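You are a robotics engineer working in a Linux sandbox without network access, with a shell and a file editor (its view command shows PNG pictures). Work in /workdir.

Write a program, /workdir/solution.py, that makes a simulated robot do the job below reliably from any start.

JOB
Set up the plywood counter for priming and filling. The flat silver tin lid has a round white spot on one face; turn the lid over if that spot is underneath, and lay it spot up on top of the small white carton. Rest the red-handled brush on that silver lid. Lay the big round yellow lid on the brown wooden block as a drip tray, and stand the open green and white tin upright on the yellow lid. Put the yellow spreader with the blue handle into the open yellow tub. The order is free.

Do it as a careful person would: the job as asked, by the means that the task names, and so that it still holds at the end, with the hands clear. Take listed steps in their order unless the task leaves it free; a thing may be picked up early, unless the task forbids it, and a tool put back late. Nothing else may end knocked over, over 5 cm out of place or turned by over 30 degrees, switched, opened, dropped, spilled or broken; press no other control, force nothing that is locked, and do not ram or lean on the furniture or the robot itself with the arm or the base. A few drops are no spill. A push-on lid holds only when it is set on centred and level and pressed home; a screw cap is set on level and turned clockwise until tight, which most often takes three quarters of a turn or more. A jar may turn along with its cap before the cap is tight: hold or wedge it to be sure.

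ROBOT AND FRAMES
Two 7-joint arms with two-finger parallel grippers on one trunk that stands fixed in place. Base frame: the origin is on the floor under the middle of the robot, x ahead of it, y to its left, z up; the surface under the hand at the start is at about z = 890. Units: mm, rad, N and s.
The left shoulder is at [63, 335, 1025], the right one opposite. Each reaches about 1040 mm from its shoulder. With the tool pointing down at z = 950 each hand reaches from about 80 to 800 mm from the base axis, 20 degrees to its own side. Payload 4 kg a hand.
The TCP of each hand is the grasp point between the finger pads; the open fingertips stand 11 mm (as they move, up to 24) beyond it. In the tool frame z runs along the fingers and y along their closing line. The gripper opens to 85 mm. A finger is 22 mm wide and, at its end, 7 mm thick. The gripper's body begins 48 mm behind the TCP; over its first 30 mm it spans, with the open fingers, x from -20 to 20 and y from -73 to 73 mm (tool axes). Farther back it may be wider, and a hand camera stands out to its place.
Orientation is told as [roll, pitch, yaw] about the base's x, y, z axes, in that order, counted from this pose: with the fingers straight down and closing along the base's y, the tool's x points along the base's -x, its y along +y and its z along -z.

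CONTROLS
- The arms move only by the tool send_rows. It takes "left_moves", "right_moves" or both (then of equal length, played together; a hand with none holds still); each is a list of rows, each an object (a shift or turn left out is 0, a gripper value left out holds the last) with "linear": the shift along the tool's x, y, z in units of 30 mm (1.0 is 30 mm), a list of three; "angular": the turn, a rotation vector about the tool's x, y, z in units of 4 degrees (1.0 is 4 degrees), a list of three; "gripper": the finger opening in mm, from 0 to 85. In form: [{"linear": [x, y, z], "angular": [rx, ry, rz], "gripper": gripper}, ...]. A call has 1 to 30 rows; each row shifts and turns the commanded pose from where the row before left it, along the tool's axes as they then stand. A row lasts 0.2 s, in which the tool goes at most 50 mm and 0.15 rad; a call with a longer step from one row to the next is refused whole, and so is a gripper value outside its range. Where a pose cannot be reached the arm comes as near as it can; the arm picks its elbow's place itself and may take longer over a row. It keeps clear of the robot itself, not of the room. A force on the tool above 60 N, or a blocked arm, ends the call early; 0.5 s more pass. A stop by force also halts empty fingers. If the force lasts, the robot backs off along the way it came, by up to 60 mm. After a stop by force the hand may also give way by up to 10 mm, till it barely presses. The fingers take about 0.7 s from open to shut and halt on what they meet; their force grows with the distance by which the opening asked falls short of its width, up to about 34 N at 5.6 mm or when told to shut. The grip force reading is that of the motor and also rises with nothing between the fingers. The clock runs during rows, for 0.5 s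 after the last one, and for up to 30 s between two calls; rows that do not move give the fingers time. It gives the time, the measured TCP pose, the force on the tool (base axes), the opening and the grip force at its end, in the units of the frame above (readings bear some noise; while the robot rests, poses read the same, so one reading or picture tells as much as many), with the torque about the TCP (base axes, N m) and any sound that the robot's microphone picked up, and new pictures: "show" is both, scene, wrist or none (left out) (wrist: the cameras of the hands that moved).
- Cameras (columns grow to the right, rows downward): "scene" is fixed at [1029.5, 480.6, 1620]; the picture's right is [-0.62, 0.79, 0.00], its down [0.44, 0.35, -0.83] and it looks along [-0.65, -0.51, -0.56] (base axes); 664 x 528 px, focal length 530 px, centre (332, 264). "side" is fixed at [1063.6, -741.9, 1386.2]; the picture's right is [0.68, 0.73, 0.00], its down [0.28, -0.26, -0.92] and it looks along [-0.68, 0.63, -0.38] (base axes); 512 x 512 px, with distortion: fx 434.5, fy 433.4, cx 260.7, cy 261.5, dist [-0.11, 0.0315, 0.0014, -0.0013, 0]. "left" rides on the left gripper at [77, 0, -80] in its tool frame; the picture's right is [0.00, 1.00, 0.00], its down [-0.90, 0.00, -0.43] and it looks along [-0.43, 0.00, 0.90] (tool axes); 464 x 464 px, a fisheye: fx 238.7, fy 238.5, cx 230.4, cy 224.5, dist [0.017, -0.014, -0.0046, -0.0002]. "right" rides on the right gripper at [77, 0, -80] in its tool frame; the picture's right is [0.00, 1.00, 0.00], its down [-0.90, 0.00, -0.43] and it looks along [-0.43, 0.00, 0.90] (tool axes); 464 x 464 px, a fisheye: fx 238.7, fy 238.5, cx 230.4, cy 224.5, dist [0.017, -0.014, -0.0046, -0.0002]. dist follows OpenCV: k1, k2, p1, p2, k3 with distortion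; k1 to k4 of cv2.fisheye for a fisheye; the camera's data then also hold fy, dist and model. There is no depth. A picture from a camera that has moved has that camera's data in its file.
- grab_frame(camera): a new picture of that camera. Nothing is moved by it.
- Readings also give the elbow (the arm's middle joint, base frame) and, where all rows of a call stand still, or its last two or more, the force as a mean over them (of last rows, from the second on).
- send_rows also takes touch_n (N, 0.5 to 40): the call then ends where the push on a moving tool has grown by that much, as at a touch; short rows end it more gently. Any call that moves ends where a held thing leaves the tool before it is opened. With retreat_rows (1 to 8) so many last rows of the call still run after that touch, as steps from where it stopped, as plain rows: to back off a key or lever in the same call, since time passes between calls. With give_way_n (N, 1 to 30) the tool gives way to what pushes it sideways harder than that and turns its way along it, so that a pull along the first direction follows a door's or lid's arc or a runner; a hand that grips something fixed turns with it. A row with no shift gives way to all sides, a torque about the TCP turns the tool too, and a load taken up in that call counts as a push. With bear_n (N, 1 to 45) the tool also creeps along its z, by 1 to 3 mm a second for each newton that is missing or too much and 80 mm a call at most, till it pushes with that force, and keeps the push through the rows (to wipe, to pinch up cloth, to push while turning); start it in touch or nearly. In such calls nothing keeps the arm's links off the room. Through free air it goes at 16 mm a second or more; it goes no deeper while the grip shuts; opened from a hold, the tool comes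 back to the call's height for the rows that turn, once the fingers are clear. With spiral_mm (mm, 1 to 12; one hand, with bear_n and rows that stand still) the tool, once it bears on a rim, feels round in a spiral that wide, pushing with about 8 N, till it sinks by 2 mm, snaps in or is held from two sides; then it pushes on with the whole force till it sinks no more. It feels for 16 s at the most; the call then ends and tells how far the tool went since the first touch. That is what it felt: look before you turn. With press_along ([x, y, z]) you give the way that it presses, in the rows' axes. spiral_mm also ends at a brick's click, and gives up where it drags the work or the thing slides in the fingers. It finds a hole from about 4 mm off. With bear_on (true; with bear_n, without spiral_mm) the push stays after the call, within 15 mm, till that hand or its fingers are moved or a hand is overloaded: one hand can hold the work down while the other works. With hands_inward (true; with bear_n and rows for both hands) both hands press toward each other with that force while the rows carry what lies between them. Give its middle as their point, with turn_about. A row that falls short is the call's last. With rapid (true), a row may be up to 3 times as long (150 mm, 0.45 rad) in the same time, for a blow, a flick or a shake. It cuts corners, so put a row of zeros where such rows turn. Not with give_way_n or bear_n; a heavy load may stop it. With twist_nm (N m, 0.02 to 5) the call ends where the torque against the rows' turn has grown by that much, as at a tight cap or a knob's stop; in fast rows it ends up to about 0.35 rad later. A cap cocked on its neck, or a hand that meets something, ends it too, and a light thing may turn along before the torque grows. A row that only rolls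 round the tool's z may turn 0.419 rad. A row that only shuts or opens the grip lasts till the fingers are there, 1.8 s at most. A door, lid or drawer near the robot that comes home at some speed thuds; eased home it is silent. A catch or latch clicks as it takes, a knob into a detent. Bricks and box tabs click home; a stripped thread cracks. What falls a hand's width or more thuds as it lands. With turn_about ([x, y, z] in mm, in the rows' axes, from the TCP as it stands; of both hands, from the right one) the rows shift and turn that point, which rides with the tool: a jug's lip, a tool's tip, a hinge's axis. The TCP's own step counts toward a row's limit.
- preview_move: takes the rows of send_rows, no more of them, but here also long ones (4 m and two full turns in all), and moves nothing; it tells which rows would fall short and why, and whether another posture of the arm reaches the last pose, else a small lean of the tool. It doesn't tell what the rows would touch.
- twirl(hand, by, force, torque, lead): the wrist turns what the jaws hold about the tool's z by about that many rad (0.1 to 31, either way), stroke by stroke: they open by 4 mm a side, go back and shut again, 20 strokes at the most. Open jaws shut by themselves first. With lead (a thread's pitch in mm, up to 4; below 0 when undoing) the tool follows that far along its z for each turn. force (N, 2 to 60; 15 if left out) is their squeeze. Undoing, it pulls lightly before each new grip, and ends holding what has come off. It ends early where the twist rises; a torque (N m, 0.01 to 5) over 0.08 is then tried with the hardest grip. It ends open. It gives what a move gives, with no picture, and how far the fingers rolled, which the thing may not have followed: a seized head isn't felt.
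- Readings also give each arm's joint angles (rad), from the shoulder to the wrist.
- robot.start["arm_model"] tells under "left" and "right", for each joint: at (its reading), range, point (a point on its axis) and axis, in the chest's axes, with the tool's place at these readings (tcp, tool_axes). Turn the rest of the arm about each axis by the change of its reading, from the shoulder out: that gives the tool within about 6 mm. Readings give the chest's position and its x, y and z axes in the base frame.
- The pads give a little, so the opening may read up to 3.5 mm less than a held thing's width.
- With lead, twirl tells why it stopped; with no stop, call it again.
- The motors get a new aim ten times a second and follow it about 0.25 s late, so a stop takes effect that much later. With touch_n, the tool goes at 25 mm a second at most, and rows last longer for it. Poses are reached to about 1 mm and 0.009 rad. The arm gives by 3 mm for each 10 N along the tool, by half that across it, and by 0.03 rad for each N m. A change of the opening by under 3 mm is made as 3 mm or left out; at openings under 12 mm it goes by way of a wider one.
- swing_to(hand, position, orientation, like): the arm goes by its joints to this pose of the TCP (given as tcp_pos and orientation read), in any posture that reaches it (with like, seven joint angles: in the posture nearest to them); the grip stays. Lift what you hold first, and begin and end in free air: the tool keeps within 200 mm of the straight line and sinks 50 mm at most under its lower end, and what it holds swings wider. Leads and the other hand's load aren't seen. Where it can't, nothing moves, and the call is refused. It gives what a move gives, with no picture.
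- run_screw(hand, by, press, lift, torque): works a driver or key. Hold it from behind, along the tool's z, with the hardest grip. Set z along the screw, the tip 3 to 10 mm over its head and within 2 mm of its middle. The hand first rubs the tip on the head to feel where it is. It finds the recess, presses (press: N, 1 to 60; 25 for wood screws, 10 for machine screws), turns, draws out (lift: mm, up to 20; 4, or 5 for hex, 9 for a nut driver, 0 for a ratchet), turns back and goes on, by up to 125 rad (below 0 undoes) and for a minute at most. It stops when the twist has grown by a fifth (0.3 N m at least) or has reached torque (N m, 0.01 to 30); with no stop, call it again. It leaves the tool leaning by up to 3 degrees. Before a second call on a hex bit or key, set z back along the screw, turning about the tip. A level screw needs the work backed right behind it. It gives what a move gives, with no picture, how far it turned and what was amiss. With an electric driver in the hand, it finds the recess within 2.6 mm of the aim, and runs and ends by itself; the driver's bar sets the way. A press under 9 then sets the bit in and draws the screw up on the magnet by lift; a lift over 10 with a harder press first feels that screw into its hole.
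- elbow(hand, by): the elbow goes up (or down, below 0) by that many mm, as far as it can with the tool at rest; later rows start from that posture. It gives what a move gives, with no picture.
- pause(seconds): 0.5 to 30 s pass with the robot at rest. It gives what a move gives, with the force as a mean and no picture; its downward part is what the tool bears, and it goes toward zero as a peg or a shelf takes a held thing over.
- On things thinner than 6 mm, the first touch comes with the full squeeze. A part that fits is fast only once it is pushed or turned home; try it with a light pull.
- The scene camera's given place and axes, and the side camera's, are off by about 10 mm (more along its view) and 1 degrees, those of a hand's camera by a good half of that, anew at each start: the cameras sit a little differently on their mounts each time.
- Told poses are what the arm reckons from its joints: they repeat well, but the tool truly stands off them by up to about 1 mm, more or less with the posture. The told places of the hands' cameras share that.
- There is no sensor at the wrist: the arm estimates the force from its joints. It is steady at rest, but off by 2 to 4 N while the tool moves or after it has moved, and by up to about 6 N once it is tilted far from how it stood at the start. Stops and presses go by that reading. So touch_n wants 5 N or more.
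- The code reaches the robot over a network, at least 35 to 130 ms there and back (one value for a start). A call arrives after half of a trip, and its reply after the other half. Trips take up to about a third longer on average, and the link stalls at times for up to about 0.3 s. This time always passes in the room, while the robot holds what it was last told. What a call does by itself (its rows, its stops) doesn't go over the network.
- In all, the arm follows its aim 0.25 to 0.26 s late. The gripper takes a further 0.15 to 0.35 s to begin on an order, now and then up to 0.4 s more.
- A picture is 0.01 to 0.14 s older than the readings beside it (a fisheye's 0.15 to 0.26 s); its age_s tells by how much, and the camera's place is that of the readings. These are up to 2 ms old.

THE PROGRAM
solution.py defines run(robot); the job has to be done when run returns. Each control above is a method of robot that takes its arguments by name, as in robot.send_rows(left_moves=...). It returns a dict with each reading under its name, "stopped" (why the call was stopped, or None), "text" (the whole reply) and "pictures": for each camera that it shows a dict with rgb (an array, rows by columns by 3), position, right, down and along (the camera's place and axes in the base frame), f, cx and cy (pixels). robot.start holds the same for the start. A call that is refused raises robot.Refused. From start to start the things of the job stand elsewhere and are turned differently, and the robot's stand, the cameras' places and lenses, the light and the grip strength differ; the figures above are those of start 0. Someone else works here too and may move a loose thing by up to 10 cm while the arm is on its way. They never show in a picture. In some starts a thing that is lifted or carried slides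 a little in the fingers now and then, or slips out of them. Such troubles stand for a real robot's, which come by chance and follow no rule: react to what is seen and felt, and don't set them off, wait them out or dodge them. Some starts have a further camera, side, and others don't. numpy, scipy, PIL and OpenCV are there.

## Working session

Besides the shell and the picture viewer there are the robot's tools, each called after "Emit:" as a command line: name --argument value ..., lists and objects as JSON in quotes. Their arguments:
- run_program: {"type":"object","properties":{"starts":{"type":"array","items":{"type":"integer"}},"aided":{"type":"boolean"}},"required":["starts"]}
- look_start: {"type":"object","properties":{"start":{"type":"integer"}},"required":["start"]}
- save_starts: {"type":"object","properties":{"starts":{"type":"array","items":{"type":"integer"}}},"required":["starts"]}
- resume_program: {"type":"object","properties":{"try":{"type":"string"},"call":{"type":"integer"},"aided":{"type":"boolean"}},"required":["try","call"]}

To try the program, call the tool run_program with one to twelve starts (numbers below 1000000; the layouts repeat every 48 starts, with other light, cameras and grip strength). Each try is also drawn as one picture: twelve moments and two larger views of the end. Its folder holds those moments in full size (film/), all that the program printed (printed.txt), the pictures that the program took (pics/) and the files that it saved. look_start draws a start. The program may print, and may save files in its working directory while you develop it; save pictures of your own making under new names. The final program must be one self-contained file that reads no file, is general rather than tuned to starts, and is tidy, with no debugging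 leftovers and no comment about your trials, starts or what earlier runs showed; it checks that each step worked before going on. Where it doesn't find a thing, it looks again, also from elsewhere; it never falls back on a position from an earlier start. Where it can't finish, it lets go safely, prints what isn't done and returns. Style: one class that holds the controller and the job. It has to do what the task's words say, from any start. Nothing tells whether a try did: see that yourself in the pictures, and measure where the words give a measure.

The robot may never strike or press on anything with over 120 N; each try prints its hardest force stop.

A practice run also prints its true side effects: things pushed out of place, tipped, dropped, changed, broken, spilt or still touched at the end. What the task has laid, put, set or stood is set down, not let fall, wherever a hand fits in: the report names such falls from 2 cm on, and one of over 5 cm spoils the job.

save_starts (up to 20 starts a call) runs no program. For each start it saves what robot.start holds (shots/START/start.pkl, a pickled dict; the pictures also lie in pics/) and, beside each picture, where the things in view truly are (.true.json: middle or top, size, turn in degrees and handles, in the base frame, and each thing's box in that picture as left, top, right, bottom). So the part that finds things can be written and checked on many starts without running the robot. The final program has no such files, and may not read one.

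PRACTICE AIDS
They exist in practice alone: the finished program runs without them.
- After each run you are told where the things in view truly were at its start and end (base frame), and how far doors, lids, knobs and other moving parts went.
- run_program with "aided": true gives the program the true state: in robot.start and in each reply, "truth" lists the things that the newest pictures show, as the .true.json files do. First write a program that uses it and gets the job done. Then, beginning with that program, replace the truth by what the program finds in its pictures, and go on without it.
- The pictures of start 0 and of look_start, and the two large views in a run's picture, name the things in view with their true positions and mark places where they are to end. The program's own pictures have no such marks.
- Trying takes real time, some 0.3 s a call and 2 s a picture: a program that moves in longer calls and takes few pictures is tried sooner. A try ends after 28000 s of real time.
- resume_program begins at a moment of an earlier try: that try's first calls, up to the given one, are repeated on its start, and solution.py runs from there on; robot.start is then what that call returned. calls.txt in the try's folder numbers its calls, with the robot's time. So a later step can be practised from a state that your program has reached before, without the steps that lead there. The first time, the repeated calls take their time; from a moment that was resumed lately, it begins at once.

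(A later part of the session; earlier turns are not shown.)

```bash
cd /workdir && wc -l src/* && cat src/motion*
```

```text
   30 src/collect.py
   60 src/dev.py
    7 src/exp_base.py
  186 src/head.py
  441 src/job.py
   67 src/job_test.py
  481 src/motion.py
  305 src/vision.py
  184 src/watch.py
 1761 total
    # -------------------------------------------------------------- kinematics

    def read_arm(self, hand):
        model = self.now["arm_model"][hand]
        chest = self.pose(self.now["chest position"], np.array(self.now["chest axes"]).T)
        points = self.apply(chest, np.array(model["point"] + [model["tcp"]]))
        axes = np.array(model["axis"]) @ chest[:3, :3].T
        axes /= np.linalg.norm(axes, axis=1, keepdims=True)
        cross = np.array([np.cross(np.eye(3), axis) for axis in axes])
        tool = Rotation.from_matrix(chest[:3, :3] @ np.array(model["tool_axes"]).T).as_matrix()
        low, high = np.array(model["range"]).T
        return SimpleNamespace(at=np.array(model["at"]), low=low, high=high, points=points,
                               axes=axes, cross=cross, cross2=cross @ cross, tool=tool)

    def forward(self, hand, joints):
        """Tool poses, joint points and joint axes for a batch of postures."""
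        arm = self.arms[hand]
        change = (np.atleast_2d(joints) - arm.at)[..., None, None]
        turns = np.eye(3) + np.sin(change) * arm.cross + (1 - np.cos(change)) * arm.cross2
        frame = np.tile(np.eye(3), (len(change), 1, 1))
        points, axes = [np.tile(arm.points[0], (len(change), 1))], []
        for joint, link in enumerate(np.diff(arm.points, axis=0)):
            axes.append(frame @ arm.axes[joint])
            frame = frame @ turns[:, joint]
            points.append(points[-1] + frame @ link)
        tools = np.tile(np.eye(4), (len(change), 1, 1))
        tools[:, :3, :3], tools[:, :3, 3] = frame @ arm.tool, points[-1]
        return tools, np.stack(points[:-1], 1), np.stack(axes, 1)

    def inverse(self, hand, targets, joints, rounds=5):
        """The postures near the given ones that reach the targets, and which of them do."""
        arm = self.arms[hand]
        for _ in range(rounds):
            tools, points, axes = self.forward(hand, joints)
            delta = targets[:, :3, :3] @ np.swapaxes(tools[:, :3, :3], 1, 2)
            error = np.hstack([(targets - tools)[:, :3, 3] / 300,
                               Rotation.from_matrix(delta).as_rotvec()])
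            lever = np.cross(axes, tools[:, None, :3, 3] - points) / 300
            columns = np.concatenate([lever, axes], 2)
            square = np.swapaxes(columns, 1, 2) @ columns + 0.002 * np.eye(6)
            step = (columns @ np.linalg.solve(square, error[..., None]))[..., 0]
            step *= np.minimum(1, 0.6 / (np.abs(step).max(1, keepdims=True) + 1e-9))
            joints = np.clip(joints + step, arm.low + 0.08, arm.high - 0.08)
        return joints, np.linalg.norm(error, axis=1) < 0.006

    def all_postures(self, hand, targets):
        """Rough postures for each target: the elbow all round, shoulder and wrist both ways."""
        tool, points, axes = (part[0] for part in self.forward(hand, np.zeros(7)))
        straight = np.column_stack([np.cross(axes[3], UP), axes[3], UP])
        signs = np.sign([axis @ straight[:, 2 - n % 2] for n, axis in enumerate(axes)])
        upper, fore = np.linalg.norm(points[[3, 5]] - points[[1, 3]], axis=1)
        line = targets[:, :3, 3] - WRIST * targets[:, :3, 2] - points[1]
        length = np.linalg.norm(line, axis=1)[:, None, None]
        line = line[:, None] / length
        level = np.cross(UP, line) / np.linalg.norm(line[..., :2], axis=-1, keepdims=True)
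        swivel = self.towards(np.arange(-135, 136, 9.0))
        hinge = swivel[:, :1] * level + swivel[:, 1:2] * np.cross(line, level)
        cosine = (upper ** 2 + length ** 2 - fore ** 2) / (2 * upper * length)
        lift = np.arccos(np.clip(cosine, -1, 1))
        limb = np.cos(lift) * line + np.sin(lift) * np.cross(line, hinge)
        lower = (length * line - upper * limb) / fore
        frames = [np.stack([np.cross(hinge, z), hinge, z], -1) for z in (limb, lower)]
        bend = np.arccos(np.clip((limb * lower).sum(-1, keepdims=True), -1, 1))
        hand_frame = targets[:, None, :3, :3] @ tool[:3, :3].T @ straight

        def both_ways(axes):
            angles = np.stack([np.arctan2(axes[..., 1, 2], axes[..., 0, 2]),
                               np.arccos(np.clip(axes[..., 2, 2], -1, 1)),
                               np.arctan2(axes[..., 2, 1], -axes[..., 2, 0])], -1)
            return angles, angles * (1, -1, 1) - np.copysign((np.pi, 0, np.pi), angles)

        return signs * np.concatenate(
            [np.concatenate([shoulder, bend, wrist], -1)
             for shoulder in both_ways(straight.T @ frames[0])
             for wrist in both_ways(np.swapaxes(frames[1], -1, -2) @ hand_frame)], 1)

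    def joints(self, hand):
        return np.array(self.now[hand + "_joint angles"])

    def width(self, hand):
        return self.now[hand + "_width"]

    def tool(self, hand):
        axes = Rotation.from_euler("xyz", self.now[hand + "_orientation"]).as_matrix()
        return self.pose(self.now[hand + "_tcp_pos"], axes @ TOOL_AT_ZERO)

    def stretch(self, hand, pose):
        """The level distance from the shoulder to a pose."""
        return np.hypot(*(pose[:2, 3] - self.arms[hand].points[1, :2]))

    @staticmethod
    def other(hand):
        return HANDS[1 - HANDS.index(hand)]

    # --------------------------------------------------------------- clearance

    @staticmethod
    def tip(width):
        """How far the fingertips stand beyond the TCP at this opening."""
        return np.sqrt(57 ** 2 - (width / 2 - 7) ** 2) - 33.4

    def on_corner(self, point, axes, width):
        """The tool pose that puts the lowest part of the fingertips on this point."""
        across = np.clip(-6 * axes[2, :2], -1, 1) * [11, width / 2 + 7]
        return self.pose(point - axes @ [*across, self.tip(width)], axes)

    def hand_balls(self, width):
        """Balls (x, y, z, radius) in the tool frame that fill the hand and its cameras."""
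        half, tip = width / 2, self.tip(width)
        link = np.array([7, half + 18, tip - 50, 11])
        knuckle = np.array([7, 52 + 0.09 * width, -68 - 0.2 * width, 11])
        quarter = [(7.5, half + 3.5, tip - 3.5, 3.5), link, (link + knuckle) / 2, knuckle,
                   *[(4.5, half + 6.5, tip - back, 6.5) for back in (12, 24, 35)]]
        balls = [np.multiply(ball, (x, y, 1, 1))
                 for ball in quarter for x in (1, -1) for y in (1, -1)]
        balls += [(0, y, z, 20) for y in (-22, 22) for z in (-68, -90)]
        balls += [(0, 0, -118, 38), (0, 0, -150, 39), (0, 0, -190, 42), (0, 0, -230, 43),
                  (0, 0, -270, 50), (0, 0, -WRIST, 55), (-45, 0, -92, 16), (-45, 0, -113, 16),
                  (78, 0, -100, 24), (55, -25, -163, 26), (55, 25, -163, 26)]
        return np.array(balls, float)

    def thing_balls(self, name):
        length, breadth, height = SIZE[name]
        if name == "tin":
            radius = 12.0
            points = np.vstack([self.ring(length - radius, z, 10) for z in (12, 35, 58)])
        elif name in LIDS:
            radius = height / 2
            points = np.vstack([self.ring(share * (length - radius), radius, count)
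                                for share, count in ((1, 24), (0.55, 10), (0, 1))])
            if name == "yellow lid":
                points = np.vstack([points, points[:24] - SAG * (points[:24, :1] + length) * UP])
        else:
            radius = height / 2
            points = [(x, 0, radius) for x in np.linspace(-1, 1, 11) * (length - radius)]
            points += [(length - radius, y * (breadth - radius), radius) for y in (-1, 1)]
        return np.column_stack([points, np.full(len(points), radius)])

    def load_balls(self, width, load):
        """The balls of the hand, followed by those of what it holds."""
        if load is None:
            return self.hand_balls(width)
        balls = self.thing_balls(load.name)
        balls[:, :3] = self.apply(load.hold, balls[:, :3])
        return np.vstack([self.hand_balls(width), balls])

    @staticmethod
    def link_balls(points):
        shares = np.array([0.25, 0.5, 0.75, 1.0])[:, None]
        upper = points[:, 1:2] + shares * (points[:, 3:4] - points[:, 1:2])
        fore = points[:, 3:4] + shares * (points[:, 5:6] - points[:, 3:4])
        return np.concatenate([upper, fore], 1), np.array([52, 50, 55, 66, 52, 46, 50, 55.0])

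    def arm_balls(self, hand, joints, tool):
        """Where the whole arm is in this posture, in the base frame."""
        links, radii = self.link_balls(self.forward(hand, joints)[1])
        balls = self.hand_balls(self.width(hand))
        balls[:, :3] = self.apply(tool, balls[:, :3])
        return np.vstack([np.column_stack([links[0], radii]), balls])

    def solid(self, pose, size, circle=None):
        """A box, or with circle a disc or a tube of that middle radius, standing on the pose."""
        middle = self.shifted(pose, pose[:3, 2] * size[2] / 2)
        return np.linalg.inv(middle), np.array([size[0], size[1], size[2] / 2]), circle

    def thing_solid(self, name):
        length, breadth, height = SIZE[name]
        if name in ("tub", "tin"):
            wall = 5 if name == "tub" else 3
            return self.solid(self.things[name], (wall, wall, height), length + 1 - wall)
        return self.solid(self.things[name], SIZE[name], 0 if name in ROUND else None)

    def solids(self, skip=()):
        """The counter, the worktop and wall on its right, and all that stands on it."""
        gone = {load.name for load in self.held.values() if load} | set(skip)
        result = [self.thing_solid(name) for name in self.things if name not in gone]
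        if self.counter is None:
            return result + [self.solid(self.flat((1170, 0, 0)), (1000, 900, TOP + 200))]
        frame, span = self.counter.frame, self.counter.span
        if "counter" not in gone:
            result.append(self.solid(frame @ self.flat((1000, -1000, -900)), (1000, 1000, 900)))
        for start, height in ((span, 45), (span + 170, 250), (span + 330, 2000)):
            side = frame @ self.flat((0, -start - 1000, -900))
            result.append(self.solid(side, (3000, 1000, 900 + height)))
        return result + self.clutter

    def body_solids(self):
        """The robot's plate, mast, head and arm feet, and a fence that no arm crosses behind."""
        feet = [self.solid(self.flat((*arm.points[0, :2], 700)), (50, 50, 380), 0)
                for arm in self.arms.values()]
        return [self.solid(self.flat((32, 0, 0)), (135, 465, 745)),
                self.solid(self.flat((-60, 0, 700)), (42, 42, 800), 0),
                self.solid(self.flat((-560, 0, 0)), (500, 5, 2000)),
                self.solid(self.flat((-30, 0, 1460)), (100, 130, 160))] + feet

    def distance(self, points, solids):
        """From each point to the nearest solid; below zero inside one."""
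        result = np.full(points.shape[:-1], 1e4)
        for inward, half, circle in solids:
            local = np.abs(points @ inward[:3, :3].T + inward[:3, 3])
            if circle is not None:
                local[..., 0] = np.abs(np.hypot(local[..., 0], local[..., 1]) - circle)
                local[..., 1] = 0
            local -= half
            outside = np.sqrt((np.maximum(local, 0) ** 2).sum(-1))
            result = np.minimum(result, outside + np.minimum(local.max(-1), 0))
        return result

    def inside(self, points):
        """How far the points lie within the counter's near and left edges."""
        local = (points - self.counter.frame[:3, 3]) @ self.counter.frame[:3, :3]
        return np.minimum(local[..., 0], -local[..., 1])

    def hand_gap(self, tools, balls, solids):
        points = self.apply(tools, balls[:, :3])
        return (self.distance(points, solids) - balls[:, 3]).min(-1)

    def arm_gap(self, hand, joints, balls, solids):
        """The room left between the arm's links and the solids, and all of it and the robot."""
        tools, points, _ = self.forward(hand, joints)
        links, radii = self.link_balls(points)
        coarse = np.vstack([[(0, 0, -10, 42), (0, 45, -60, 36), (0, -45, -60, 36)],
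                            balls[balls[:, 3] > 21], balls[len(self.hand_balls(0)):][::2]])
        ends = self.apply(tools, coarse[:, :3])
        every = np.concatenate([links[:, 2:], ends], 1)
        sizes = np.concatenate([radii[2:], coarse[:, 3]])
        others = self.arm_balls(self.other(hand), *self.rest[self.other(hand)])
        others = others[(others[:, 3] > 10) | (np.arange(len(others)) % 4 == 0)]
        apart = np.sqrt(np.maximum(
            (every ** 2).sum(-1)[..., None] + (others[:, :3] ** 2).sum(-1)
            - 2 * every @ others[:, :3].T, 0))
        own = np.linalg.norm(ends[:, :, None] - links[:, None, :4], axis=-1)
        return np.min([(self.distance(links[:, 1:7], solids) - radii[1:7]).min(1) - 10,
                       (self.distance(every, self.body_solids()) - sizes).min(1),
                       (apart - sizes[:, None] - others[:, 3]).min((1, 2)) - 25,
                       (own - coarse[:, 3, None] - radii[:4]).min((1, 2))], 0)

    # ---------------------------------------------------------------- planning

    def choose(self, hand, options, width, touch=(), carry_from=None):
        """Of options (cost, poses, note), the best that the arm can follow, with its first
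        posture. Only the fingers may come into the things that touch names. With a load, the
        arm keeps close to the posture that it carries it from."""
        if not options:
            return None
        keys = np.array([option[1] for option in options])
        legs = [self.between(keys[:, n], keys[:, n + 1], (1 / 3, 2 / 3, 1))
                for n in range(keys.shape[1] - 1)]
        paths = np.concatenate([keys[:, :1]] + legs, 1)
        wrists = paths[..., :3, 3] - WRIST * paths[..., :3, 2]
        reach = np.linalg.norm(wrists - self.arms[hand].points[1], axis=-1)
        usable = np.flatnonzero((reach.min(1) > 265) & (reach.max(1) < 728))
        balls = self.hand_balls(width)
        body = balls[:, 3] > 10
        gaps = np.minimum(self.hand_gap(paths[usable], balls[body], self.solids()),
                          self.hand_gap(paths[usable], balls[~body], self.solids(touch))).min(1)
        costs = np.array([options[n][0] for n in usable]) + np.clip(23 - gaps, 0, None) / 10
        costs += np.clip(reach.max(1)[usable] - 690, 0, None) / 30
        order = [n for n in np.argsort(costs) if gaps[n] > 3 and np.isfinite(costs[n])]
        best = None
        for start in range(0, min(len(order), 300), 15):
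            batch = order[start:start + 15]
            if best and best.cost < costs[batch[0]] + 1.5:
                break
            postures, strain = self.postures(hand, paths[usable[batch]], balls, carry_from)
            total = strain + costs[batch]
            winner = int(np.argmin(total))
            if np.isfinite(total[winner]) and (best is None or total[winner] < best.cost):
                _, poses, note = options[usable[batch[winner]]]
                best = SimpleNamespace(hand=hand, cost=total[winner], joints=postures[winner],
                                       poses=poses, width=width, note=note)
        return best

    def strain(self, hand, joints, balls, solids):
        """How awkward each posture is, by joints near their stops, an arm turned backwards and
        tight gaps; endless where it is at a stop or touches something."""
        arm = self.arms[hand]
        slack = np.minimum(joints - arm.low, arm.high - joints).min(1)
        result, free = np.full(len(joints), np.inf), slack > 0.13
        if free.any():
            gap = self.arm_gap(hand, joints[free], balls, solids)
            result[free] = np.where(gap > 15, np.clip(60 - gap, 0, None) / 25, np.inf)
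        return (result + 6 * np.clip(0.5 - slack, 0, None)
                + 3 * np.clip(np.abs(joints[:, 0]) - 2, 0, None))

    def postures(self, hand, paths, balls, carry_from, tries=8):
        """For each path the posture to begin it in, and how awkward the arm gets on it."""
        present, toll = (self.joints(hand), 0.3) if carry_from is None else (carry_from, 0.9)
        solids = self.solids()
        rough = [self.all_postures(hand, paths[:, step]) for step in (0, paths.shape[1] // 2)]
        rating = np.max([self.strain(hand, joints.reshape(-1, 7), balls, solids)
                         for joints in rough], 0).reshape(len(paths), -1)
        rating = np.minimum(rating, 50) + toll * np.linalg.norm(rough[0] - present, axis=2)
        rating += 0.5 * self.random.random(rating.shape)
        seeds = np.take_along_axis(rough[0], np.argsort(rating)[:, :tries, None], 1)
        seeds[:, -1] = present
        paths = np.repeat(paths, tries, 0)
        first, valid = self.inverse(hand, paths[:, 0], seeds.reshape(-1, 7), 10)
        worst, joints = np.where(valid, 0, np.inf), first.copy()
        for step in range(paths.shape[1]):
            alive = np.flatnonzero(np.isfinite(worst))
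            if len(alive):
                joints[alive], valid = self.inverse(hand, paths[alive, step], joints[alive])
                strain = self.strain(hand, joints[alive], balls, solids)
                worst[alive] = np.maximum(worst[alive], np.where(valid, strain, np.inf))
        worst = (worst + toll * np.linalg.norm(first - present, axis=1)).reshape(-1, tries)
        pick = np.arange(len(worst)), worst.argmin(1)
        return first.reshape(-1, tries, 7)[pick], worst[pick]

    def route(self, hand, goal, margin, wary):
        """A clear way in joint space, as a list of legs. The tin stays upright. On a wary way
        any load stays low over the counter, and away from its edges and the open vessels."""
        arm, start, load = self.arms[hand], self.joints(hand), self.held[hand]
        balls, solids = self.load_balls(self.width(hand), load), self.solids()
        ends = np.array([start, goal])
        first_tool, last_tool = self.forward(hand, ends)[0]

        def room(joints):
            tools = self.forward(hand, joints)[0]
            gaps = [self.hand_gap(tools, balls, solids), self.arm_gap(hand, joints, balls, solids)]
            if load and wary:
                middle = (tools @ load.hold)[:, :3, 3]
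                height = max((tool @ load.hold)[2, 3] for tool in (first_tool, last_tool))
                gaps += [self.inside(middle) / 2.5, (height + 250 - middle[:, 2]) / 5]
                gaps += [np.hypot(*(middle - self.at(name))[:, :2].T) - SIZE[name][0]
                         for name in ("tub", "tin")
                         if name in self.things and name not in (load.name, GOAL[load.name])]
            return np.array(gaps)

        spare = room(ends) - 2

        def leg(first, last):
            """The postures from first towards last as far as they are clear, and if all are."""
            count = int(np.abs(last - first).max() / 0.05) + 2
            joints, valid = np.linspace(first, last, count), np.ones(count, bool)
            if load and load.name == "tin":
                tools = self.forward(hand, joints)[0]
                tilted = tools[:, :3, :3] @ first_tool[2, :3]
                spin = np.cross(tilted, UP)
                spin *= (np.arccos(np.clip(tilted[:, 2], -1, 1))
                         / (np.linalg.norm(spin, axis=1) + 1e-9))[:, None]
                tools[:, :3, :3] = Rotation.from_rotvec(spin).as_matrix() @ tools[:, :3, :3]
                joints, valid = self.inverse(hand, tools, joints)
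                valid[1:] &= np.abs(np.diff(joints, axis=0)).max(1) < 0.15
            away = np.abs(joints[:, None] - ends).max(2)
            valid &= (room(joints) > np.minimum((spare[:, None] + 30 * away).min(2), margin)).all(0)
            valid[0] = True
            return (joints, True) if valid.all() else (joints[:np.argmin(valid)], False)

        legs = self.connect(start, goal, leg, arm.low + 0.15, arm.high - 0.15)
        if legs is None:
            return None
        for _ in range(50 if len(legs) > 1 else 0):
            points = [(n, k) for n, part in enumerate(legs) for k in range(len(part))]
            (a, i), (b, k) = (points[n] for n in np.sort(self.random.choice(len(points), 2)))
            if a < b:
                cut, clear = leg(legs[a][i], legs[b][k])
                if clear:
                    legs[a:b + 1] = [part for part in (legs[a][:i + 1], cut, legs[b][k:])
                                     if len(part) > 1]
        return legs

    def connect(self, start, goal, leg, low, high):
        """Grows a tree of legs from each end until the two meet."""
        direct, clear = leg(start, goal)
        if clear:
            return [direct]
        trees = [[(start, None, None)], [(goal, None, None)]]

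        def grow(tree, target):
            nearest = int(np.argmin([np.abs(node[0] - target).sum() for node in tree]))
            part, whole = leg(tree[nearest][0], target)
            if len(part) > 2 or whole:
                tree.append((part[-1], nearest, part))
                return True, whole
            return False, False

        def branch(tree):
            node, parts = tree[-1], []
            while node[1] is not None:
                parts.append(node[2])
                node = tree[node[1]]
            return parts

        for count in range(1000):
            ours, theirs = trees[count % 2], trees[1 - count % 2]
            centre = start + self.random.random() * (goal - start)
            if count % 4 > 1:
                centre = ours[self.random.integers(len(ours))][0]
            target = np.clip(centre + self.random.normal(0, min(1.2, 0.3 + count / 200), 7),
                             low, high)
            if grow(ours, target)[0] and grow(theirs, ours[-1][0])[1]:
                return branch(trees[0])[::-1] + [part[::-1] for part in branch(trees[1])]
        return None

    # ------------------------------------------------------------------ moving

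    def command(self, control, **arguments):
        """Calls a control of the robot and keeps its readings. False if stopped or refused."""
        try:
            reply = getattr(self.robot, control)(**arguments)
        except self.robot.Refused:
            return False
        self.now = {**self.now, **reply}
        return not reply["stopped"]

    def swing(self, hand, joints):
        tool = self.forward(hand, joints)[0][0]
        axes = tool[:3, :3] @ TOOL_AT_ZERO
        yaw = np.arctan2(axes[1, 0], axes[0, 0])
        rest = self.turn("z", -np.degrees(yaw)) @ axes
        angles = [np.arctan2(-rest[1, 2], rest[1, 1]), np.arctan2(-rest[2, 0], rest[0, 0]), yaw]
        return self.command("swing_to", hand=hand, position=tool[:3, 3].tolist(),
                            orientation=np.array(angles).tolist(), like=joints.tolist())

    def waypoints(self, hand, leg, stride):
        """As few postures of a leg as keep the swings between them on it, at most stride apart."""
        result, first = [], 0
        places = self.forward(hand, leg)[0][:, :3, 3]
        while first < len(leg) - 1:
            last = first + 1
            while last < min(len(leg) - 1, first + stride):
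                part = slice(first, last + 2)
                count = last + 2 - first
                bent = np.abs(leg[part] - np.linspace(leg[first], leg[last + 1], count)).max()
                bow = places[part] - np.linspace(places[first], places[last + 1], count)
                if bent > 0.025 or np.abs(bow).max() > 40:
                    break
                last += 1
            result.append(leg[last])
            first = last
        return result

    def travel(self, plan):
        """Takes the arm through free air to where a plan begins, in shorter swings if one fails.
        Stretched out with a load, it may sag a little short of there."""
        hand = plan.hand
        for stride in (200, 8, 3):
            if np.abs(self.joints(hand) - plan.joints).max() < 0.06:
                break
            legs = (self.route(hand, plan.joints, margin=35, wary=True)
                    or self.route(hand, plan.joints, margin=14, wary=True)
                    or self.route(hand, plan.joints, margin=14, wary=False))
            if legs is None:
                return False
            if all(self.swing(hand, joints) and self.still_holds(hand)
                   for leg in legs for joints in self.waypoints(hand, leg, stride)):
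                break
            if not self.still_holds(hand):
                return False
        else:
            return False
        if self.miss(hand, plan.poses[0]) > 8:
            self.move(hand, plan.poses[:1])
        return self.miss(hand, plan.poses[0]) < 45

    def miss(self, hand, pose):
        return np.linalg.norm(self.tool(hand)[:3, 3] - pose[:3, 3])

    def move(self, hand, poses, step=25.0, **manner):
        """Moves the tool in straight lines through the poses. False if it didn't get there."""
        rows, last = [], self.tool(hand)
        for pose in poses:
            angle = Rotation.from_matrix(last[:3, :3].T @ pose[:3, :3]).magnitude()
            count = int(max(np.linalg.norm(pose[:3, 3] - last[:3, 3]), 300 * angle) / step) + 1
            for following in self.between(last, pose, np.arange(1, count + 1) / count):
                delta = np.linalg.inv(last) @ following
                spin = Rotation.from_matrix(delta[:3, :3]).as_rotvec(degrees=True)
                rows.append({"linear": (delta[:3, 3] / 30).tolist(),
                             "angular": (spin / 4).tolist()})
                last = following
        return all(self.command("send_rows", **{hand + "_moves": rows[n:n + 30]}, **manner)
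                   for n in range(0, len(rows), 30)) and self.miss(hand, last) < 10

    def jaws(self, hand, opening):
        if opening == 0 or abs(self.width(hand) - opening) > 3:
            self.command("send_rows", **{hand + "_moves": [{"gripper": float(opening)}]})

    def still_holds(self, hand):
        return self.held[hand] is None or self.width(hand) > EMPTY
```

Emit:
resume_program --try "054_start605" --call 251

```text
start 605: the program ran to its end; ended at 356 s after 3 calls; force stops 0; side effects: none; picture: runs/058_start605/film.png
truly, at the start (base frame, mm): primer tin lid middle [590.0, 121.0, 894.0], turned 65.0 degrees; downlight box middle [469.0, 178.0, 945.0], turned 65.0 degrees; filler tub lid middle [510.0, -50.0, 906.0], turned -90.0 degrees; oak worktop offcut middle [821.0, 141.0, 903.0], turned -79.0 degrees; primer tin middle [593.0, 363.0, 925.0], turned 94.0 degrees; plastic spreader middle [718.0, -75.0, 898.0], turned 127.0 degrees; yellow filler tub middle [766.0, -341.0, 979.0], turned 60.0 degrees; paint brush middle [510.0, -217.0, 896.0], turned 14.0 degrees
truly, at the end (base frame, mm): primer tin lid middle [459.0, -24.0, 894.0], turned 99.0 degrees; downlight box middle [469.0, 178.0, 945.0], turned 65.0 degrees; filler tub lid middle [831.0, 145.0, 933.0], turned -86.0 degrees; oak worktop offcut middle [821.0, 141.0, 903.0], turned -79.0 degrees; primer tin middle [825.0, 147.0, 973.0], turned 114.0 degrees; plastic spreader middle [769.0, -343.0, 933.0], turned 149.0 degrees; yellow filler tub middle [766.0, -341.0, 979.0], turned 60.0 degrees; paint brush middle [510.0, -217.0, 896.0], turned 14.0 degrees; peninsula top drawer middle [616.0, -25.0, 788.0], slid to 0.0 (shut 0.0, open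 410.0)
truly, parts that move: peninsula top drawer slides from 0 (shut) to 410 (open) mm: 0 at the start, 0 to 0 on the way, 0 at the end; peninsula middle drawer slides from 0 (shut) to 410 (open) mm: 0 at the start, 0 to 0 on the way, 0 at the end
None | {'left_tcp_pos': [452.6, 1.4, 1083.4], 'left_orientation': [-0.369, 0.153, 2.21], 'left_contact_force': [0.6, 1.4, -1.4], 'left_width': 85.2, 'right_tcp_pos': [330.4, -400.2, 1240.1], 'right_orientation': [0.0, 0.524, -2.269], 'right_contact_force': [0.1, -0.2, -0.5], 'right_width': 85.2}
filler tub lid None
primer tin None
primer tin lid None
```

```bash
cd /workdir && cat src/job.py
```

```text
    # ------------------------------------------------------- plans for the job

    def grips(self, name):
        """The ways to hold a thing: a cost and the tool's pose in the thing's frame."""
        radius, _, height = SIZE[name]
        width = WIDTH[name]
        if name in LIDS:
            position = (BITE - radius - self.tip(width), 0, height / 2 + 1)
            return [(0, self.pose(position, self.aim(0, 0, roll))) for roll in (90, 270)]
        result = []
        for dip in (35, 45, 58, 70, 80, 90, 100, 110, 122, 135, 145):
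            for roll in (0, 180):
                axes = self.aim(0, dip, roll)
                if name == "tin":
                    lean = abs(axes[0, 2])
                    wall = np.array([0, radius - 2.5 - 2 * lean, height - max(9, 19 - 20 * lean)])
                    result.append((((dip - 90) / 35) ** 2, self.pose(wall - 4 * axes[:, 2], axes)))
                else:
                    result.append((((dip - 90) / 55) ** 2,
                                   self.on_corner(np.array([GRIP_AT[name], 0, -0.5]), axes, width)))
        return result

    def pick_paths(self, name, pose, grip):
        """Costs and paths that come down to this grip on a thing at this pose, and lift it."""
        pivot = self.flat((GRIP_AT.get(name, 0), 0, 0))
        for turn in range(0, 360, 20) if name == "tin" else (0, -15, 15, -30, 30):
            tool = pose @ pivot @ self.flat((0, 0, 0), turn) @ np.linalg.inv(pivot) @ grip
            above = self.shifted(tool, 45 * UP)
            yield 0 if name == "tin" else (turn / 17) ** 2, [above, tool, above]

    def scoop_paths(self, name, pose, grip):
        """The same for a lid's overhanging rim. A tool that dips pinches the rim askew and
        raises it until the lid lies along the pads."""
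        radius, _, height = SIZE[name]
        for heading in range(0, 360, 10):
            bitten = pose[:3, 3] - (radius - BITE) * self.towards(heading)
            if bitten[2] < TOP + 60 and self.inside(bitten) > -5:
                continue
            far = self.flat(pose[:3, 3] + radius * self.towards(heading), heading)
            for dip in (0, 20, 32, 45):
                axes = self.turn("y", dip)
                tool = self.pose((0, 0, 0), axes) @ self.flat((radius, 0, 0)) @ grip
                askew = axes[:, 2] * ((BITE * axes[0, 2] + height) / axes[0, 0] - height) / 2
                arc = [far @ self.shifted(tool, (1 - share) ** 2 * askew
                                          + self.turn("y", share * dip) @ (-2 * radius, 0, 0))
                       for share in (0, 0.33, 0.67, 1)]
                start = self.shifted(arc[0], -40 * arc[0][:3, 2])
                yield (dip / 27) ** 2, [start, *arc, self.shifted(arc[-1], HOVER[name] * UP)]

    def plan_pick(self, hand, name, places):
        """The best grip at one of the numbered places (cost, pose), with the way on from there."""
        grips, paths = self.grips(name), self.scoop_paths if name in LIDS else self.pick_paths
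        options = [(cost + toll + extra, path, SimpleNamespace(kind=kind, place=index))
                   for kind, (cost, grip) in enumerate(grips)
                   for index, (toll, place) in places.items()
                   for extra, path in paths(name, place, grip)]
        below = [other for other in self.things if self.top_of(other)[2] < self.at(name)[2] + 5]
        touch = [name] if name in LIDS else [name, "counter", *below]
        onward = {}
        while True:
            plan = self.choose(hand, [(cost + onward.get(note.kind, 0), path, note)
                                      for cost, path, note in options], GAPE[name], touch)
            if plan is None:
                return None
            plan.hold = np.linalg.inv(grips[plan.note.kind][1])
            if name == "silver lid" and not self.spot_up:
                plan.hold = plan.hold @ self.pose(SIZE[name][2] * UP, self.turn("x", 180))
            if plan.note.kind in onward:
                return plan
            ending = self.plan_place(hand, name, plan.hold, plan.joints)
            onward[plan.note.kind] = max(ending.cost - 3, 0) if ending else np.inf
            if onward[plan.note.kind] < 0.7:
                return plan

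    def goal_poses(self, name):
        """Costs and poses at which a thing is where the job wants it."""
        length, _, height = SIZE[name]
        base = GOAL[name]
        centre = self.at(base).copy()
        if name == "tin":
            offset = (0.4 * (self.at("block") - centre) + 22 * self.high_side)[:2]
            centre[:2] += offset * 25 / max(np.linalg.norm(offset), 25)
        for heading in range(0, 360, 15):
            frame = self.flat(centre, heading)
            if name == "spreader":
                for slope, ahead in ((35, 63), (42, 58), (48, 56), (55, 42), (55, 28)):
                    axes = self.turn("y", slope)
                    yield ((slope - 35) / 7,
                           frame @ self.pose((ahead, 0, 7) - axes @ (length, 0, height / 2), axes))
            else:
                middle = 8 if name == "brush" else 0
                for back in (0, 12, 24, 44) if name == "tin" else (0,):
                    pose = frame @ self.flat((-middle - back, 0, SIZE[base][2]))
                    if np.hypot(*(pose[:3, 3] - self.at(base))[:2]) < 31:
                        yield (back / 14) ** 2, pose

    def free_poses(self, name):
        """Costs and poses at which a thing can lie free on the counter within easy reach."""
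        points = self.grid(TOP, 40.0).reshape(-1, 3)
        points = points[self.on_counter(points, SIZE[name][0] + 20)]
        gaps = self.distance(points + 5 * UP, self.solids([name, "counter"])) - SIZE[name][0]
        costs = np.linalg.norm(points[:, :2] - (430, self.at(GOAL[name])[1] / 3), axis=1) / 100
        costs += np.clip(40 - gaps, 0, None) / 20 + 100 * (gaps < 0)
        for index in np.argsort(costs)[:8]:
            for heading in range(0, 360, 30) if gaps[index] > 0 else ():
                yield costs[index] + self.random.random(), self.flat(points[index], heading)

    def lid_paths(self, name, target, hold):
        """The far rim is set down first; the near one then slides off the sloping finger."""
        radius, opening = SIZE[name][0], RELEASE[name]
        grip = np.linalg.inv(hold)
        frame = self.flat(target[:3, 3], self.bearing(target[:3, :3] @ grip[:3, 2]))
        level = np.linalg.inv(frame) @ target @ grip
        least = np.degrees(np.arcsin(((opening - WIDTH[name]) / 2 + 8) / (2 * radius - BITE)))
        for slope in (least, least + 7, least + 14):
            down = (frame @ self.pose((radius, 0, 2), self.turn("y", slope))
                    @ self.flat((-radius, 0, 0)) @ level)
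            for toll, dips in ((0, (38, 48)), (2.5, (max(28, slope + 10),) * 2)):
                under, out = (frame @ self.on_corner(np.array([bite - radius, 0, 2.5]),
                                                     self.turn("y", dip) @ level[:3, :3], opening)
                              for bite, dip in zip((BITE - 5, -25), dips))
                yield (toll + (slope - least) / 7, [self.shifted(down, HOVER[name] * UP),
                                                    down, under, out, self.shifted(out, 70 * UP)])

    def tub_paths(self, target, hold):
        """The blade goes in first. A steeper way in takes less reach."""
        blade = self.flat((SIZE["spreader"][0], 0, 0))
        inward = (self.at("tub") - (target @ blade)[:3, 3]) * (0.6, 0.6, 0)
        down = target @ np.linalg.inv(hold)
        for steeper in (0, 18, 36):
            entry = self.shifted(target @ blade @ self.pose((0, 0, 0), self.turn("y", steeper)),
                                 inward + 200 * UP) @ np.linalg.inv(hold @ blade)
            yield steeper / 30, [entry, down, *self.between(down, entry, (0.33, 0.67, 1))]

    def plan_place(self, hand, name, hold, joints, aside=False):
        """The best way to set a thing down at its goal or, failing that, on the counter."""
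        aside = aside or not self.done(GOAL[name])
        options, base = [], "counter" if aside else GOAL[name]
        for cost, target in self.free_poses(name) if aside else self.goal_poses(name):
            down = target @ np.linalg.inv(hold)
            above = self.shifted(down, HOVER[name] * UP)
            paths = (self.lid_paths(name, target, hold) if name in LIDS else
                     self.tub_paths(target, hold) if base == "tub" else [(0, [above, down, above])])
            if name == "tin":
                cost += max(0, self.stretch(hand, target) - EASY_REACH) / 5
            note = SimpleNamespace(place=target, aside=aside)
            options += [(cost + extra + 10 * aside, path, note) for extra, path in paths]
        touch = [name] if base == "tub" else [name, base]
        plan = self.choose(hand, options, RELEASE[name], touch, joints)
        return plan if plan or aside else self.plan_place(hand, name, hold, joints, True)

    def slide_map(self, name):
        """Places for a lid, the present one first, and the costs of the free legs between them."""
        radius, inset = SIZE[name][0], 0.4 * SIZE[name][0]
        solids, cells = self.solids([name, "counter"]), self.grid(TOP + 4)
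        room = self.distance(cells, solids) - radius
        steps = inset + np.arange(0, 800, 35.0)
        nodes = self.apply(self.counter.frame, np.array(
            [(x, -y, 0) for x in steps for y in steps if max(x, y) > radius]))
        free = self.distance(nodes + 4 * UP, solids) > radius + 3
        nodes = np.vstack([self.at(name), nodes[free]])
        lengths = np.linalg.norm(nodes[:, None] - nodes, axis=2)
        first, last = np.nonzero((lengths > 0) & (lengths < 330))
        ways = (np.linspace(nodes[first], nodes[last], 30) - cells[0, 0])[..., :2]
        gaps = ndimage.map_coordinates(room, ways.T / 4, order=1, mode="nearest")
        tolls = 1 + (np.clip(20 - gaps, 0, None) ** 2).mean(1) / 30
        costs = np.zeros_like(lengths)
        costs[first, last] = ((0.7 + tolls * lengths[first, last] / 300)
                              * (gaps.min(1) > np.minimum(gaps[:, 0] - 1.5, 2)))
        return nodes, costs

    def fingertips(self, points):
        """Costs and paths that bring the shut fingertips down, through the points and up again."""
        path = [points[0] + 45 * UP, *points, points[-1] + 45 * UP]
        for dip in (90, 75, 62, 50, 40):
            for heading in range(0, 360, 15):
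                tip = self.on_corner(5 * UP, self.aim(heading, dip, 180), 0)
                yield ((90 - dip) / 35) ** 2, [self.shifted(tip, point) for point in path]

    def plan_slide(self, hand, name, legs):
        """The best way to press on a thing with shut fingers and slide it along one of the legs."""
        options = []
        for cost, end in legs:
            ahead = self.towards(self.bearing(end - self.at(name)))
            wide = name in LIDS and self.inside(end) > 60 and self.tilt(name) < 5
            for lead in (0, 30) if wide else (0,):
                points = np.linspace(self.top_of(name), end + SIZE[name][2] * UP, 4) + lead * ahead
                options += [(cost + lead / 30 + extra, path, end)
                            for extra, path in self.fingertips(points)]
        return self.choose(hand, options, 0, [name])

    def plan_nudge(self, hand, name, prop):
        """The best way to push a lid by its raised rim off the thing that props it up."""
        downhill = self.towards(self.bearing(self.things[name][:3, 2]))
        level = np.array([*self.at(name)[:2], self.top_of(prop)[2] - 1.5])
        clear = self.distance(self.at(name), [self.thing_solid(prop)])
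        points = [level - back * downhill for back in (SIZE[name][0] + 24, clear)]
        end = self.at(name) + (SIZE[name][0] + 8 - clear) * downhill
        return self.choose(hand, [(cost, path, end) for cost, path in self.fingertips(points)],
                           0, [name, prop])

    def slide_towards(self, name, nodes, costs, targets):
        """A plan for the next leg to the nearest target: the best leg, else any that gains."""
        rest = dijkstra(costs.T, indices=targets, min_only=True)
        ends = np.flatnonzero((costs[0] > 0) & (rest < rest[0] - 0.05))
        ends = ends[np.argsort((costs[0] + rest)[ends])]
        short = ends[np.linalg.norm(nodes[ends] - nodes[0], axis=1) < 100]
        for group in (ends[:1], [*ends[1:30:5], *short[:6]]):
            legs = [(costs[0, end] + rest[end] - rest[0], nodes[end]) for end in group]
            plan = self.either_hand(self.plan_slide, name, legs)
            if plan:
                return plan
        return None

    def slide_free(self, name, reach):
        """A plan for the next leg to some free place within this distance of the robot."""
        nodes, costs = self.slide_map(name)
        free = ((self.distance(nodes + 4 * UP, self.solids([name, "counter"])) > SIZE[name][0] + 15)
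                & (np.hypot(*nodes[:, :2].T) < reach) & self.on_counter(nodes, SIZE[name][0]))
        return self.slide_towards(name, nodes, costs, np.flatnonzero(free)) if free.any() else None

    def either_hand(self, planner, *arguments):
        """The better of the two hands' plans."""
        plans = [planner(hand, *arguments) for hand in HANDS]
        return min(filter(None, plans), key=lambda plan: plan.cost, default=None)

    def props_of(self, name):
        """The low things on which a lid lies with its rim up."""
        if name not in self.things or not 5 < self.tilt(name) < 40:
            return []
        return [prop for prop in ("block", "yellow lid")
                if prop != name and prop in self.things and self.top_of(prop)[2] < TOP + 40
                and 0 < self.distance(self.at(name), [self.thing_solid(prop)]) < SIZE[name][0] + 3]

    def next_step(self, name):
        """What to do next to bring a thing to its goal: an action, what it acts on, its plan."""
        for hand, load in self.held.items():
            if load:
                return self.place, name, self.plan_place(hand, name, load.hold, self.joints(hand))
        raised = self.at(name)[2] > TOP + 60
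        if raised or name not in LIDS:
            plan = self.either_hand(self.plan_pick, name, {0: (0, self.things[name])})
            if plan or raised or name == "tin":
                return self.pick, name, plan
            return self.slide, name, self.slide_free(name, 650)
        for prop in self.props_of("silver lid"):
            return self.nudge, "silver lid", self.either_hand(self.plan_nudge, "silver lid", prop)
        nodes, costs = self.slide_map(name)
        totals = dijkstra(costs, indices=0)
        at_edge = np.flatnonzero(np.isfinite(totals) & (self.inside(nodes) < 0.65 * SIZE[name][0]))
        places = {node: (totals[node] + 2 * (node > 0), self.flat(nodes[node])) for node in at_edge
                  if node or self.tilt(name) < 5}
        plan = self.either_hand(self.plan_pick, name, places)
        if plan is None or plan.note.place == 0:
            return self.pick, name, plan
        return self.slide, name, self.slide_towards(name, nodes, costs, [plan.note.place])

    # ------------------------------------------------------------ doing the job

    def slide(self, name, plan):
        hand, (above, start, *_, clear) = plan.hand, plan.poses
        way = (plan.note - self.at(name)) * (1, 1, 0)
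        touched = (self.move(hand, [above, self.shifted(start, 6 * UP)])
                   and not self.move(hand, [self.shifted(start, -25 * UP)], step=3, touch_n=6))
        tool = self.tool(hand)
        if touched:
            self.move(hand, [self.shifted(tool, way * (1 + 2 / np.linalg.norm(way)))],
                      step=3 if self.tilt(name) > 5 else 10,
                      bear_n=6, press_along=(-tool[2, :3]).tolist())
            middle = self.at(name) + (self.tool(hand) - tool)[:3, 3]
            self.things[name] = self.flat((*middle[:2], TOP), self.heading(name))
        self.move(hand, [self.pose((*self.tool(hand)[:2, 3], clear[2, 3]), clear[:3, :3])])
        return touched

    def nudge(self, name, plan):
        hand, (above, start, end, clear) = plan.hand, plan.poses
        pushed = self.reach_gently(hand, above, start) < 6 and self.move(hand, [end], step=3)
        if pushed:
            self.things[name] = self.flat((*plan.note[:2], TOP))
        self.move(hand, [self.pose((*self.tool(hand)[:2, 3], clear[2, 3]), clear[:3, :3])])
        return pushed

    def reach_gently(self, hand, start, end):
        """Goes straight from start to end, by touch on the last 45 mm. Returns what is left."""
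        share = max(0, 1 - 45 / np.linalg.norm((end - start)[:3, 3]))
        self.move(hand, [start, *self.between(start, end, [share])], step=15)
        for push in (6, 8, 8):
            if 4 < self.miss(hand, end) < 60:
                self.move(hand, [end], step=3, touch_n=push)
        return self.miss(hand, end)

    def pick(self, name, plan):
        hand, (start, grip, *arc, lifted) = plan.hand, plan.poses
        if self.reach_gently(hand, start, grip) < 12:
            self.jaws(hand, 0)
            self.handled.add(name)
            if self.move(hand, arc, step=6) and -5 < self.width(hand) - WIDTH[name] < 8:
                least = np.clip(self.width(hand) - 2, EMPTY, 6.2)
                self.move(hand, [lifted], step=10)
                if self.width(hand) > least and self.miss(hand, lifted) < 10:
                    self.held[hand] = SimpleNamespace(name=name, hold=plan.hold)
                    return True
            if self.width(hand) > EMPTY:
                self.move(hand, [grip], step=3, touch_n=6)
            else:
                print(f"The {name} was missed or has slipped while it was lifted.")
            self.jaws(hand, plan.width)
        self.move(hand, [start], step=10)
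        return False

    def place(self, name, plan):
        hand, (above, down, *leaving) = plan.hand, plan.poses
        early = 12 if name in LIDS else 35
        if self.reach_gently(hand, above, down) > early or not self.still_holds(hand):
            self.move(hand, [above], step=10)
            return False
        self.jaws(hand, plan.width)
        self.held[hand], self.things[name] = None, plan.note.place
        return self.move(hand, leaving, step=8)

    def go_to(self, plan):
        """Gets the other arm out of the way, and this one to where its plan begins."""
        self.park(self.other(plan.hand))
        if not self.held[plan.hand]:
            self.jaws(plan.hand, plan.width)
        return self.travel(plan)

    def let_go(self, hand):
        """Sets down what the hand still holds, on a free place or else straight below."""
        load = self.held[hand]
        if self.still_holds(hand):
            plan = self.plan_place(hand, load.name, load.hold, self.joints(hand), aside=True)
            if plan and self.go_to(plan):
                self.place(load.name, plan)
        if self.held[hand]:
            tool = self.tool(hand)
            if self.still_holds(hand):
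                self.move(hand, [self.shifted(tool, (TOP - tool[2, 3]) * UP)], step=5, touch_n=6)
            else:
                print(f"The {load.name} has slipped while it was carried.")
            self.jaws(hand, RELEASE[load.name])
            self.move(hand, [self.shifted(self.tool(hand), -50 * tool[:3, 2])], step=10)
            self.held[hand] = None
            self.things.pop(load.name)
            self.redo.add(load.name)

    def still_there(self, names, hand):
        """Looks, and tells whether these things are still found and the hand has kept its load."""
        return not set(names) & set(self.look()) and self.still_holds(hand)

    def amend(self, plan, anchor, things, hold):
        """Lets a plan follow small changes of the thing it goes to, and of the load, since they
        stood as given. False if anything has moved too far for that."""
        load = self.held[plan.hand]
        slip = hold @ np.linalg.inv(load.hold) if load else np.eye(4)
        if anchor in GRIP_AT:
            change = self.things[anchor] @ np.linalg.inv(things[anchor])
        else:
            change = self.pose(self.at(anchor) - things[anchor][:3, 3])
        poses = [change @ pose @ slip for pose in plan.poses]
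        shifts = [self.at(name) - pose[:3, 3] for name, pose in things.items()
                  if not load or name != load.name]
        if (np.linalg.norm(shifts, axis=1).max() > 15
                or np.abs(np.subtract(poses, plan.poses) * (200, 200, 200, 1)).max() > 15):
            return False
        plan.poses = poses
        return True

    def bring(self, name):
        """Step by step: plans, goes to where the step begins, looks, acts and looks again."""
        picks = 0
        self.redo.discard(name)
        for _ in range(14):
            action, subject, plan = self.next_step(name)
            picks += action == self.pick
            if plan is None or picks > 4:
                break
            load, needed = self.held[plan.hand], (subject, GOAL[name])
            before = dict(self.things), load and load.hold
            if not (self.go_to(plan) and self.still_there(needed, plan.hand)):
                break
            if not self.amend(plan, GOAL[name] if load else subject, *before):
                continue
            if not action(subject, plan):
                break
            if action != self.pick and not self.still_there(needed, plan.hand):
                break
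            if action == self.place and not (plan.note.aside and self.ready(name)):
                return self.done(name)
        for hand in HANDS:
            if self.held[hand]:
                self.let_go(hand)
        return False

    def done(self, name):
        """Whether a thing is in its place. One that has only fallen there is set down anew."""
        if name not in GOAL:
            return True
        if name == "spreader":
            return (name in self.things and "tub" in self.things
                    and np.hypot(*(self.at(name) - self.at("tub"))[:2]) < SIZE["tub"][0] - 15)
        return (self.rests_on(name, GOAL[name], 50 if name == "yellow lid" else 35)
                and self.tilt(name) < 12 and (name in LIDS or name not in self.redo)
                and (name != "silver lid" or self.spot_up))

    def ready(self, name):
        """Whether a thing is to be moved now: to its goal, or off a base that is out of place."""
        base = GOAL[name]
        if name not in self.things or base not in self.things or self.covered(name):
            return False
        return not self.done(name) if self.done(base) else self.covered(base)

    def work(self):
        """Brings each thing to its goal, with a new search after every setback. A thing that
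        resists three attempts may be mistaken for another, so it is forgotten and sought afresh."""
        attempts = dict.fromkeys(GOAL, 0)
        while True:
            self.search()
            worked = None
            while worked is not False:
                waiting = [name for name in GOAL if self.ready(name) and attempts[name] < 9]
                if not waiting:
                    break
                name = min(waiting, key=attempts.get)
                attempts[name] += 1
                worked = self.bring(name)
                if attempts[name] % 3 == 0 and not self.done(name):
                    self.things.pop(name, None)
                    worked = False
            if worked is None:
                break
        for name, base in GOAL.items():
            missing = [thing for thing in (name, base) if thing not in self.things]
            if not self.done(name):
                print(f"Not done: the {name} is not in its place at the {base}."
                      + "".join(f" The {thing} was not found on the counter." for thing in missing))


def run(robot):
    CounterJob(robot).work()
```

Emit:
resume_program --try "054_start605" --call 290

```text
start 605: the program ran to its end; ended at 423 s after 3 calls; force stops 1, the hardest at 60 N; side effects: none; picture: runs/059_start605/film.png
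truly, at the start (base frame, mm): primer tin lid middle [590.0, 121.0, 894.0], turned 65.0 degrees; downlight box middle [469.0, 178.0, 945.0], turned 65.0 degrees; filler tub lid middle [510.0, -50.0, 906.0], turned -90.0 degrees; oak worktop offcut middle [821.0, 141.0, 903.0], turned -79.0 degrees; primer tin middle [593.0, 363.0, 925.0], turned 94.0 degrees; plastic spreader middle [718.0, -75.0, 898.0], turned 127.0 degrees; yellow filler tub middle [766.0, -341.0, 979.0], turned 60.0 degrees; paint brush middle [510.0, -217.0, 896.0], turned 14.0 degrees
truly, at the end (base frame, mm): primer tin lid middle [418.0, -119.0, 894.0], turned 100.0 degrees; downlight box middle [469.0, 178.0, 945.0], turned 65.0 degrees; filler tub lid middle [831.0, 145.0, 933.0], turned -86.0 degrees; oak worktop offcut middle [821.0, 141.0, 903.0], turned -79.0 degrees; primer tin middle [825.0, 147.0, 973.0], turned 114.0 degrees; yellow filler tub middle [766.0, -341.0, 979.0], turned 60.0 degrees; paint brush middle [510.0, -217.0, 896.0], turned 14.0 degrees; peninsula top drawer middle [616.0, -25.0, 788.0], slid to 0.0 (shut 0.0, open 410.0); peninsula middle drawer middle [606.0, -25.0, 539.0], slid to 0.0 (shut 0.0, open 410.0)
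truly, parts that move: peninsula top drawer slides from 0 (shut) to 410 (open) mm: 0 at the start, 0 to 0 on the way, 0 at the end; peninsula middle drawer slides from 0 (shut) to 410 (open) mm: 0 at the start, 0 to 0 on the way, 0 at the end
stopped in row 12 (right hand): the force on the tool passed its limit at 60 N (the readings are from after the stop); the commanded pose is now the measured one | {'left_tcp_pos': [330.3, 399.6, 1239.4], 'left_orientation': [-0.002, 0.527, 2.269], 'left_contact_force': [-0.4, 0.6, -1.0], 'left_width': 85.2, 'right_tcp_pos': [415.4, -126.9, 922.8], 'right_orientation': [0.0, 0.002, -2.096], 'right_contact_force': [0.6, -1.1, 1.7], 'right_width': 0.0}
filler tub lid None
primer tin None
primer tin lid None
```

Emit:
resume_program --try "054_start605" --call 298

```text
start 605: the program ran to its end; ended at 430 s after 3 calls; force stops 1, the hardest at 60 N; side effects: none; picture: runs/060_start605/film.png
truly, at the start (base frame, mm): primer tin lid middle [590.0, 121.0, 894.0], turned 65.0 degrees; downlight box middle [469.0, 178.0, 945.0], turned 65.0 degrees; filler tub lid middle [510.0, -50.0, 906.0], turned -90.0 degrees; oak worktop offcut middle [821.0, 141.0, 903.0], turned -79.0 degrees; primer tin middle [593.0, 363.0, 925.0], turned 94.0 degrees; plastic spreader middle [718.0, -75.0, 898.0], turned 127.0 degrees; yellow filler tub middle [766.0, -341.0, 979.0], turned 60.0 degrees; paint brush middle [510.0, -217.0, 896.0], turned 14.0 degrees
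truly, at the end (base frame, mm): primer tin lid middle [418.0, -119.0, 894.0], turned 100.0 degrees; downlight box middle [469.0, 178.0, 945.0], turned 65.0 degrees; filler tub lid middle [831.0, 145.0, 933.0], turned -86.0 degrees; oak worktop offcut middle [821.0, 141.0, 903.0], turned -79.0 degrees; primer tin middle [825.0, 147.0, 973.0], turned 114.0 degrees; yellow filler tub middle [766.0, -341.0, 979.0], turned 60.0 degrees; paint brush middle [510.0, -217.0, 896.0], turned 14.0 degrees; peninsula top drawer middle [616.0, -25.0, 788.0], slid to 0.0 (shut 0.0, open 410.0)
truly, parts that move: peninsula top drawer slides from 0 (shut) to 410 (open) mm: 0 at the start, 0 to 0 on the way, 0 at the end; peninsula middle drawer slides from 0 (shut) to 410 (open) mm: 0 at the start, 0 to 0 on the way, 0 at the end
None | {'left_tcp_pos': [330.3, 399.6, 1239.4], 'left_orientation': [-0.002, 0.527, 2.269], 'left_contact_force': [-0.3, 0.5, -1.1], 'left_width': 85.2, 'right_tcp_pos': [419.3, -118.9, 971.9], 'right_orientation': [0.0, 0.0, -2.096], 'right_contact_force': [0.5, -0.7, -0.3], 'right_width': 0.0}
filler tub lid None
primer tin None
primer tin lid None
```

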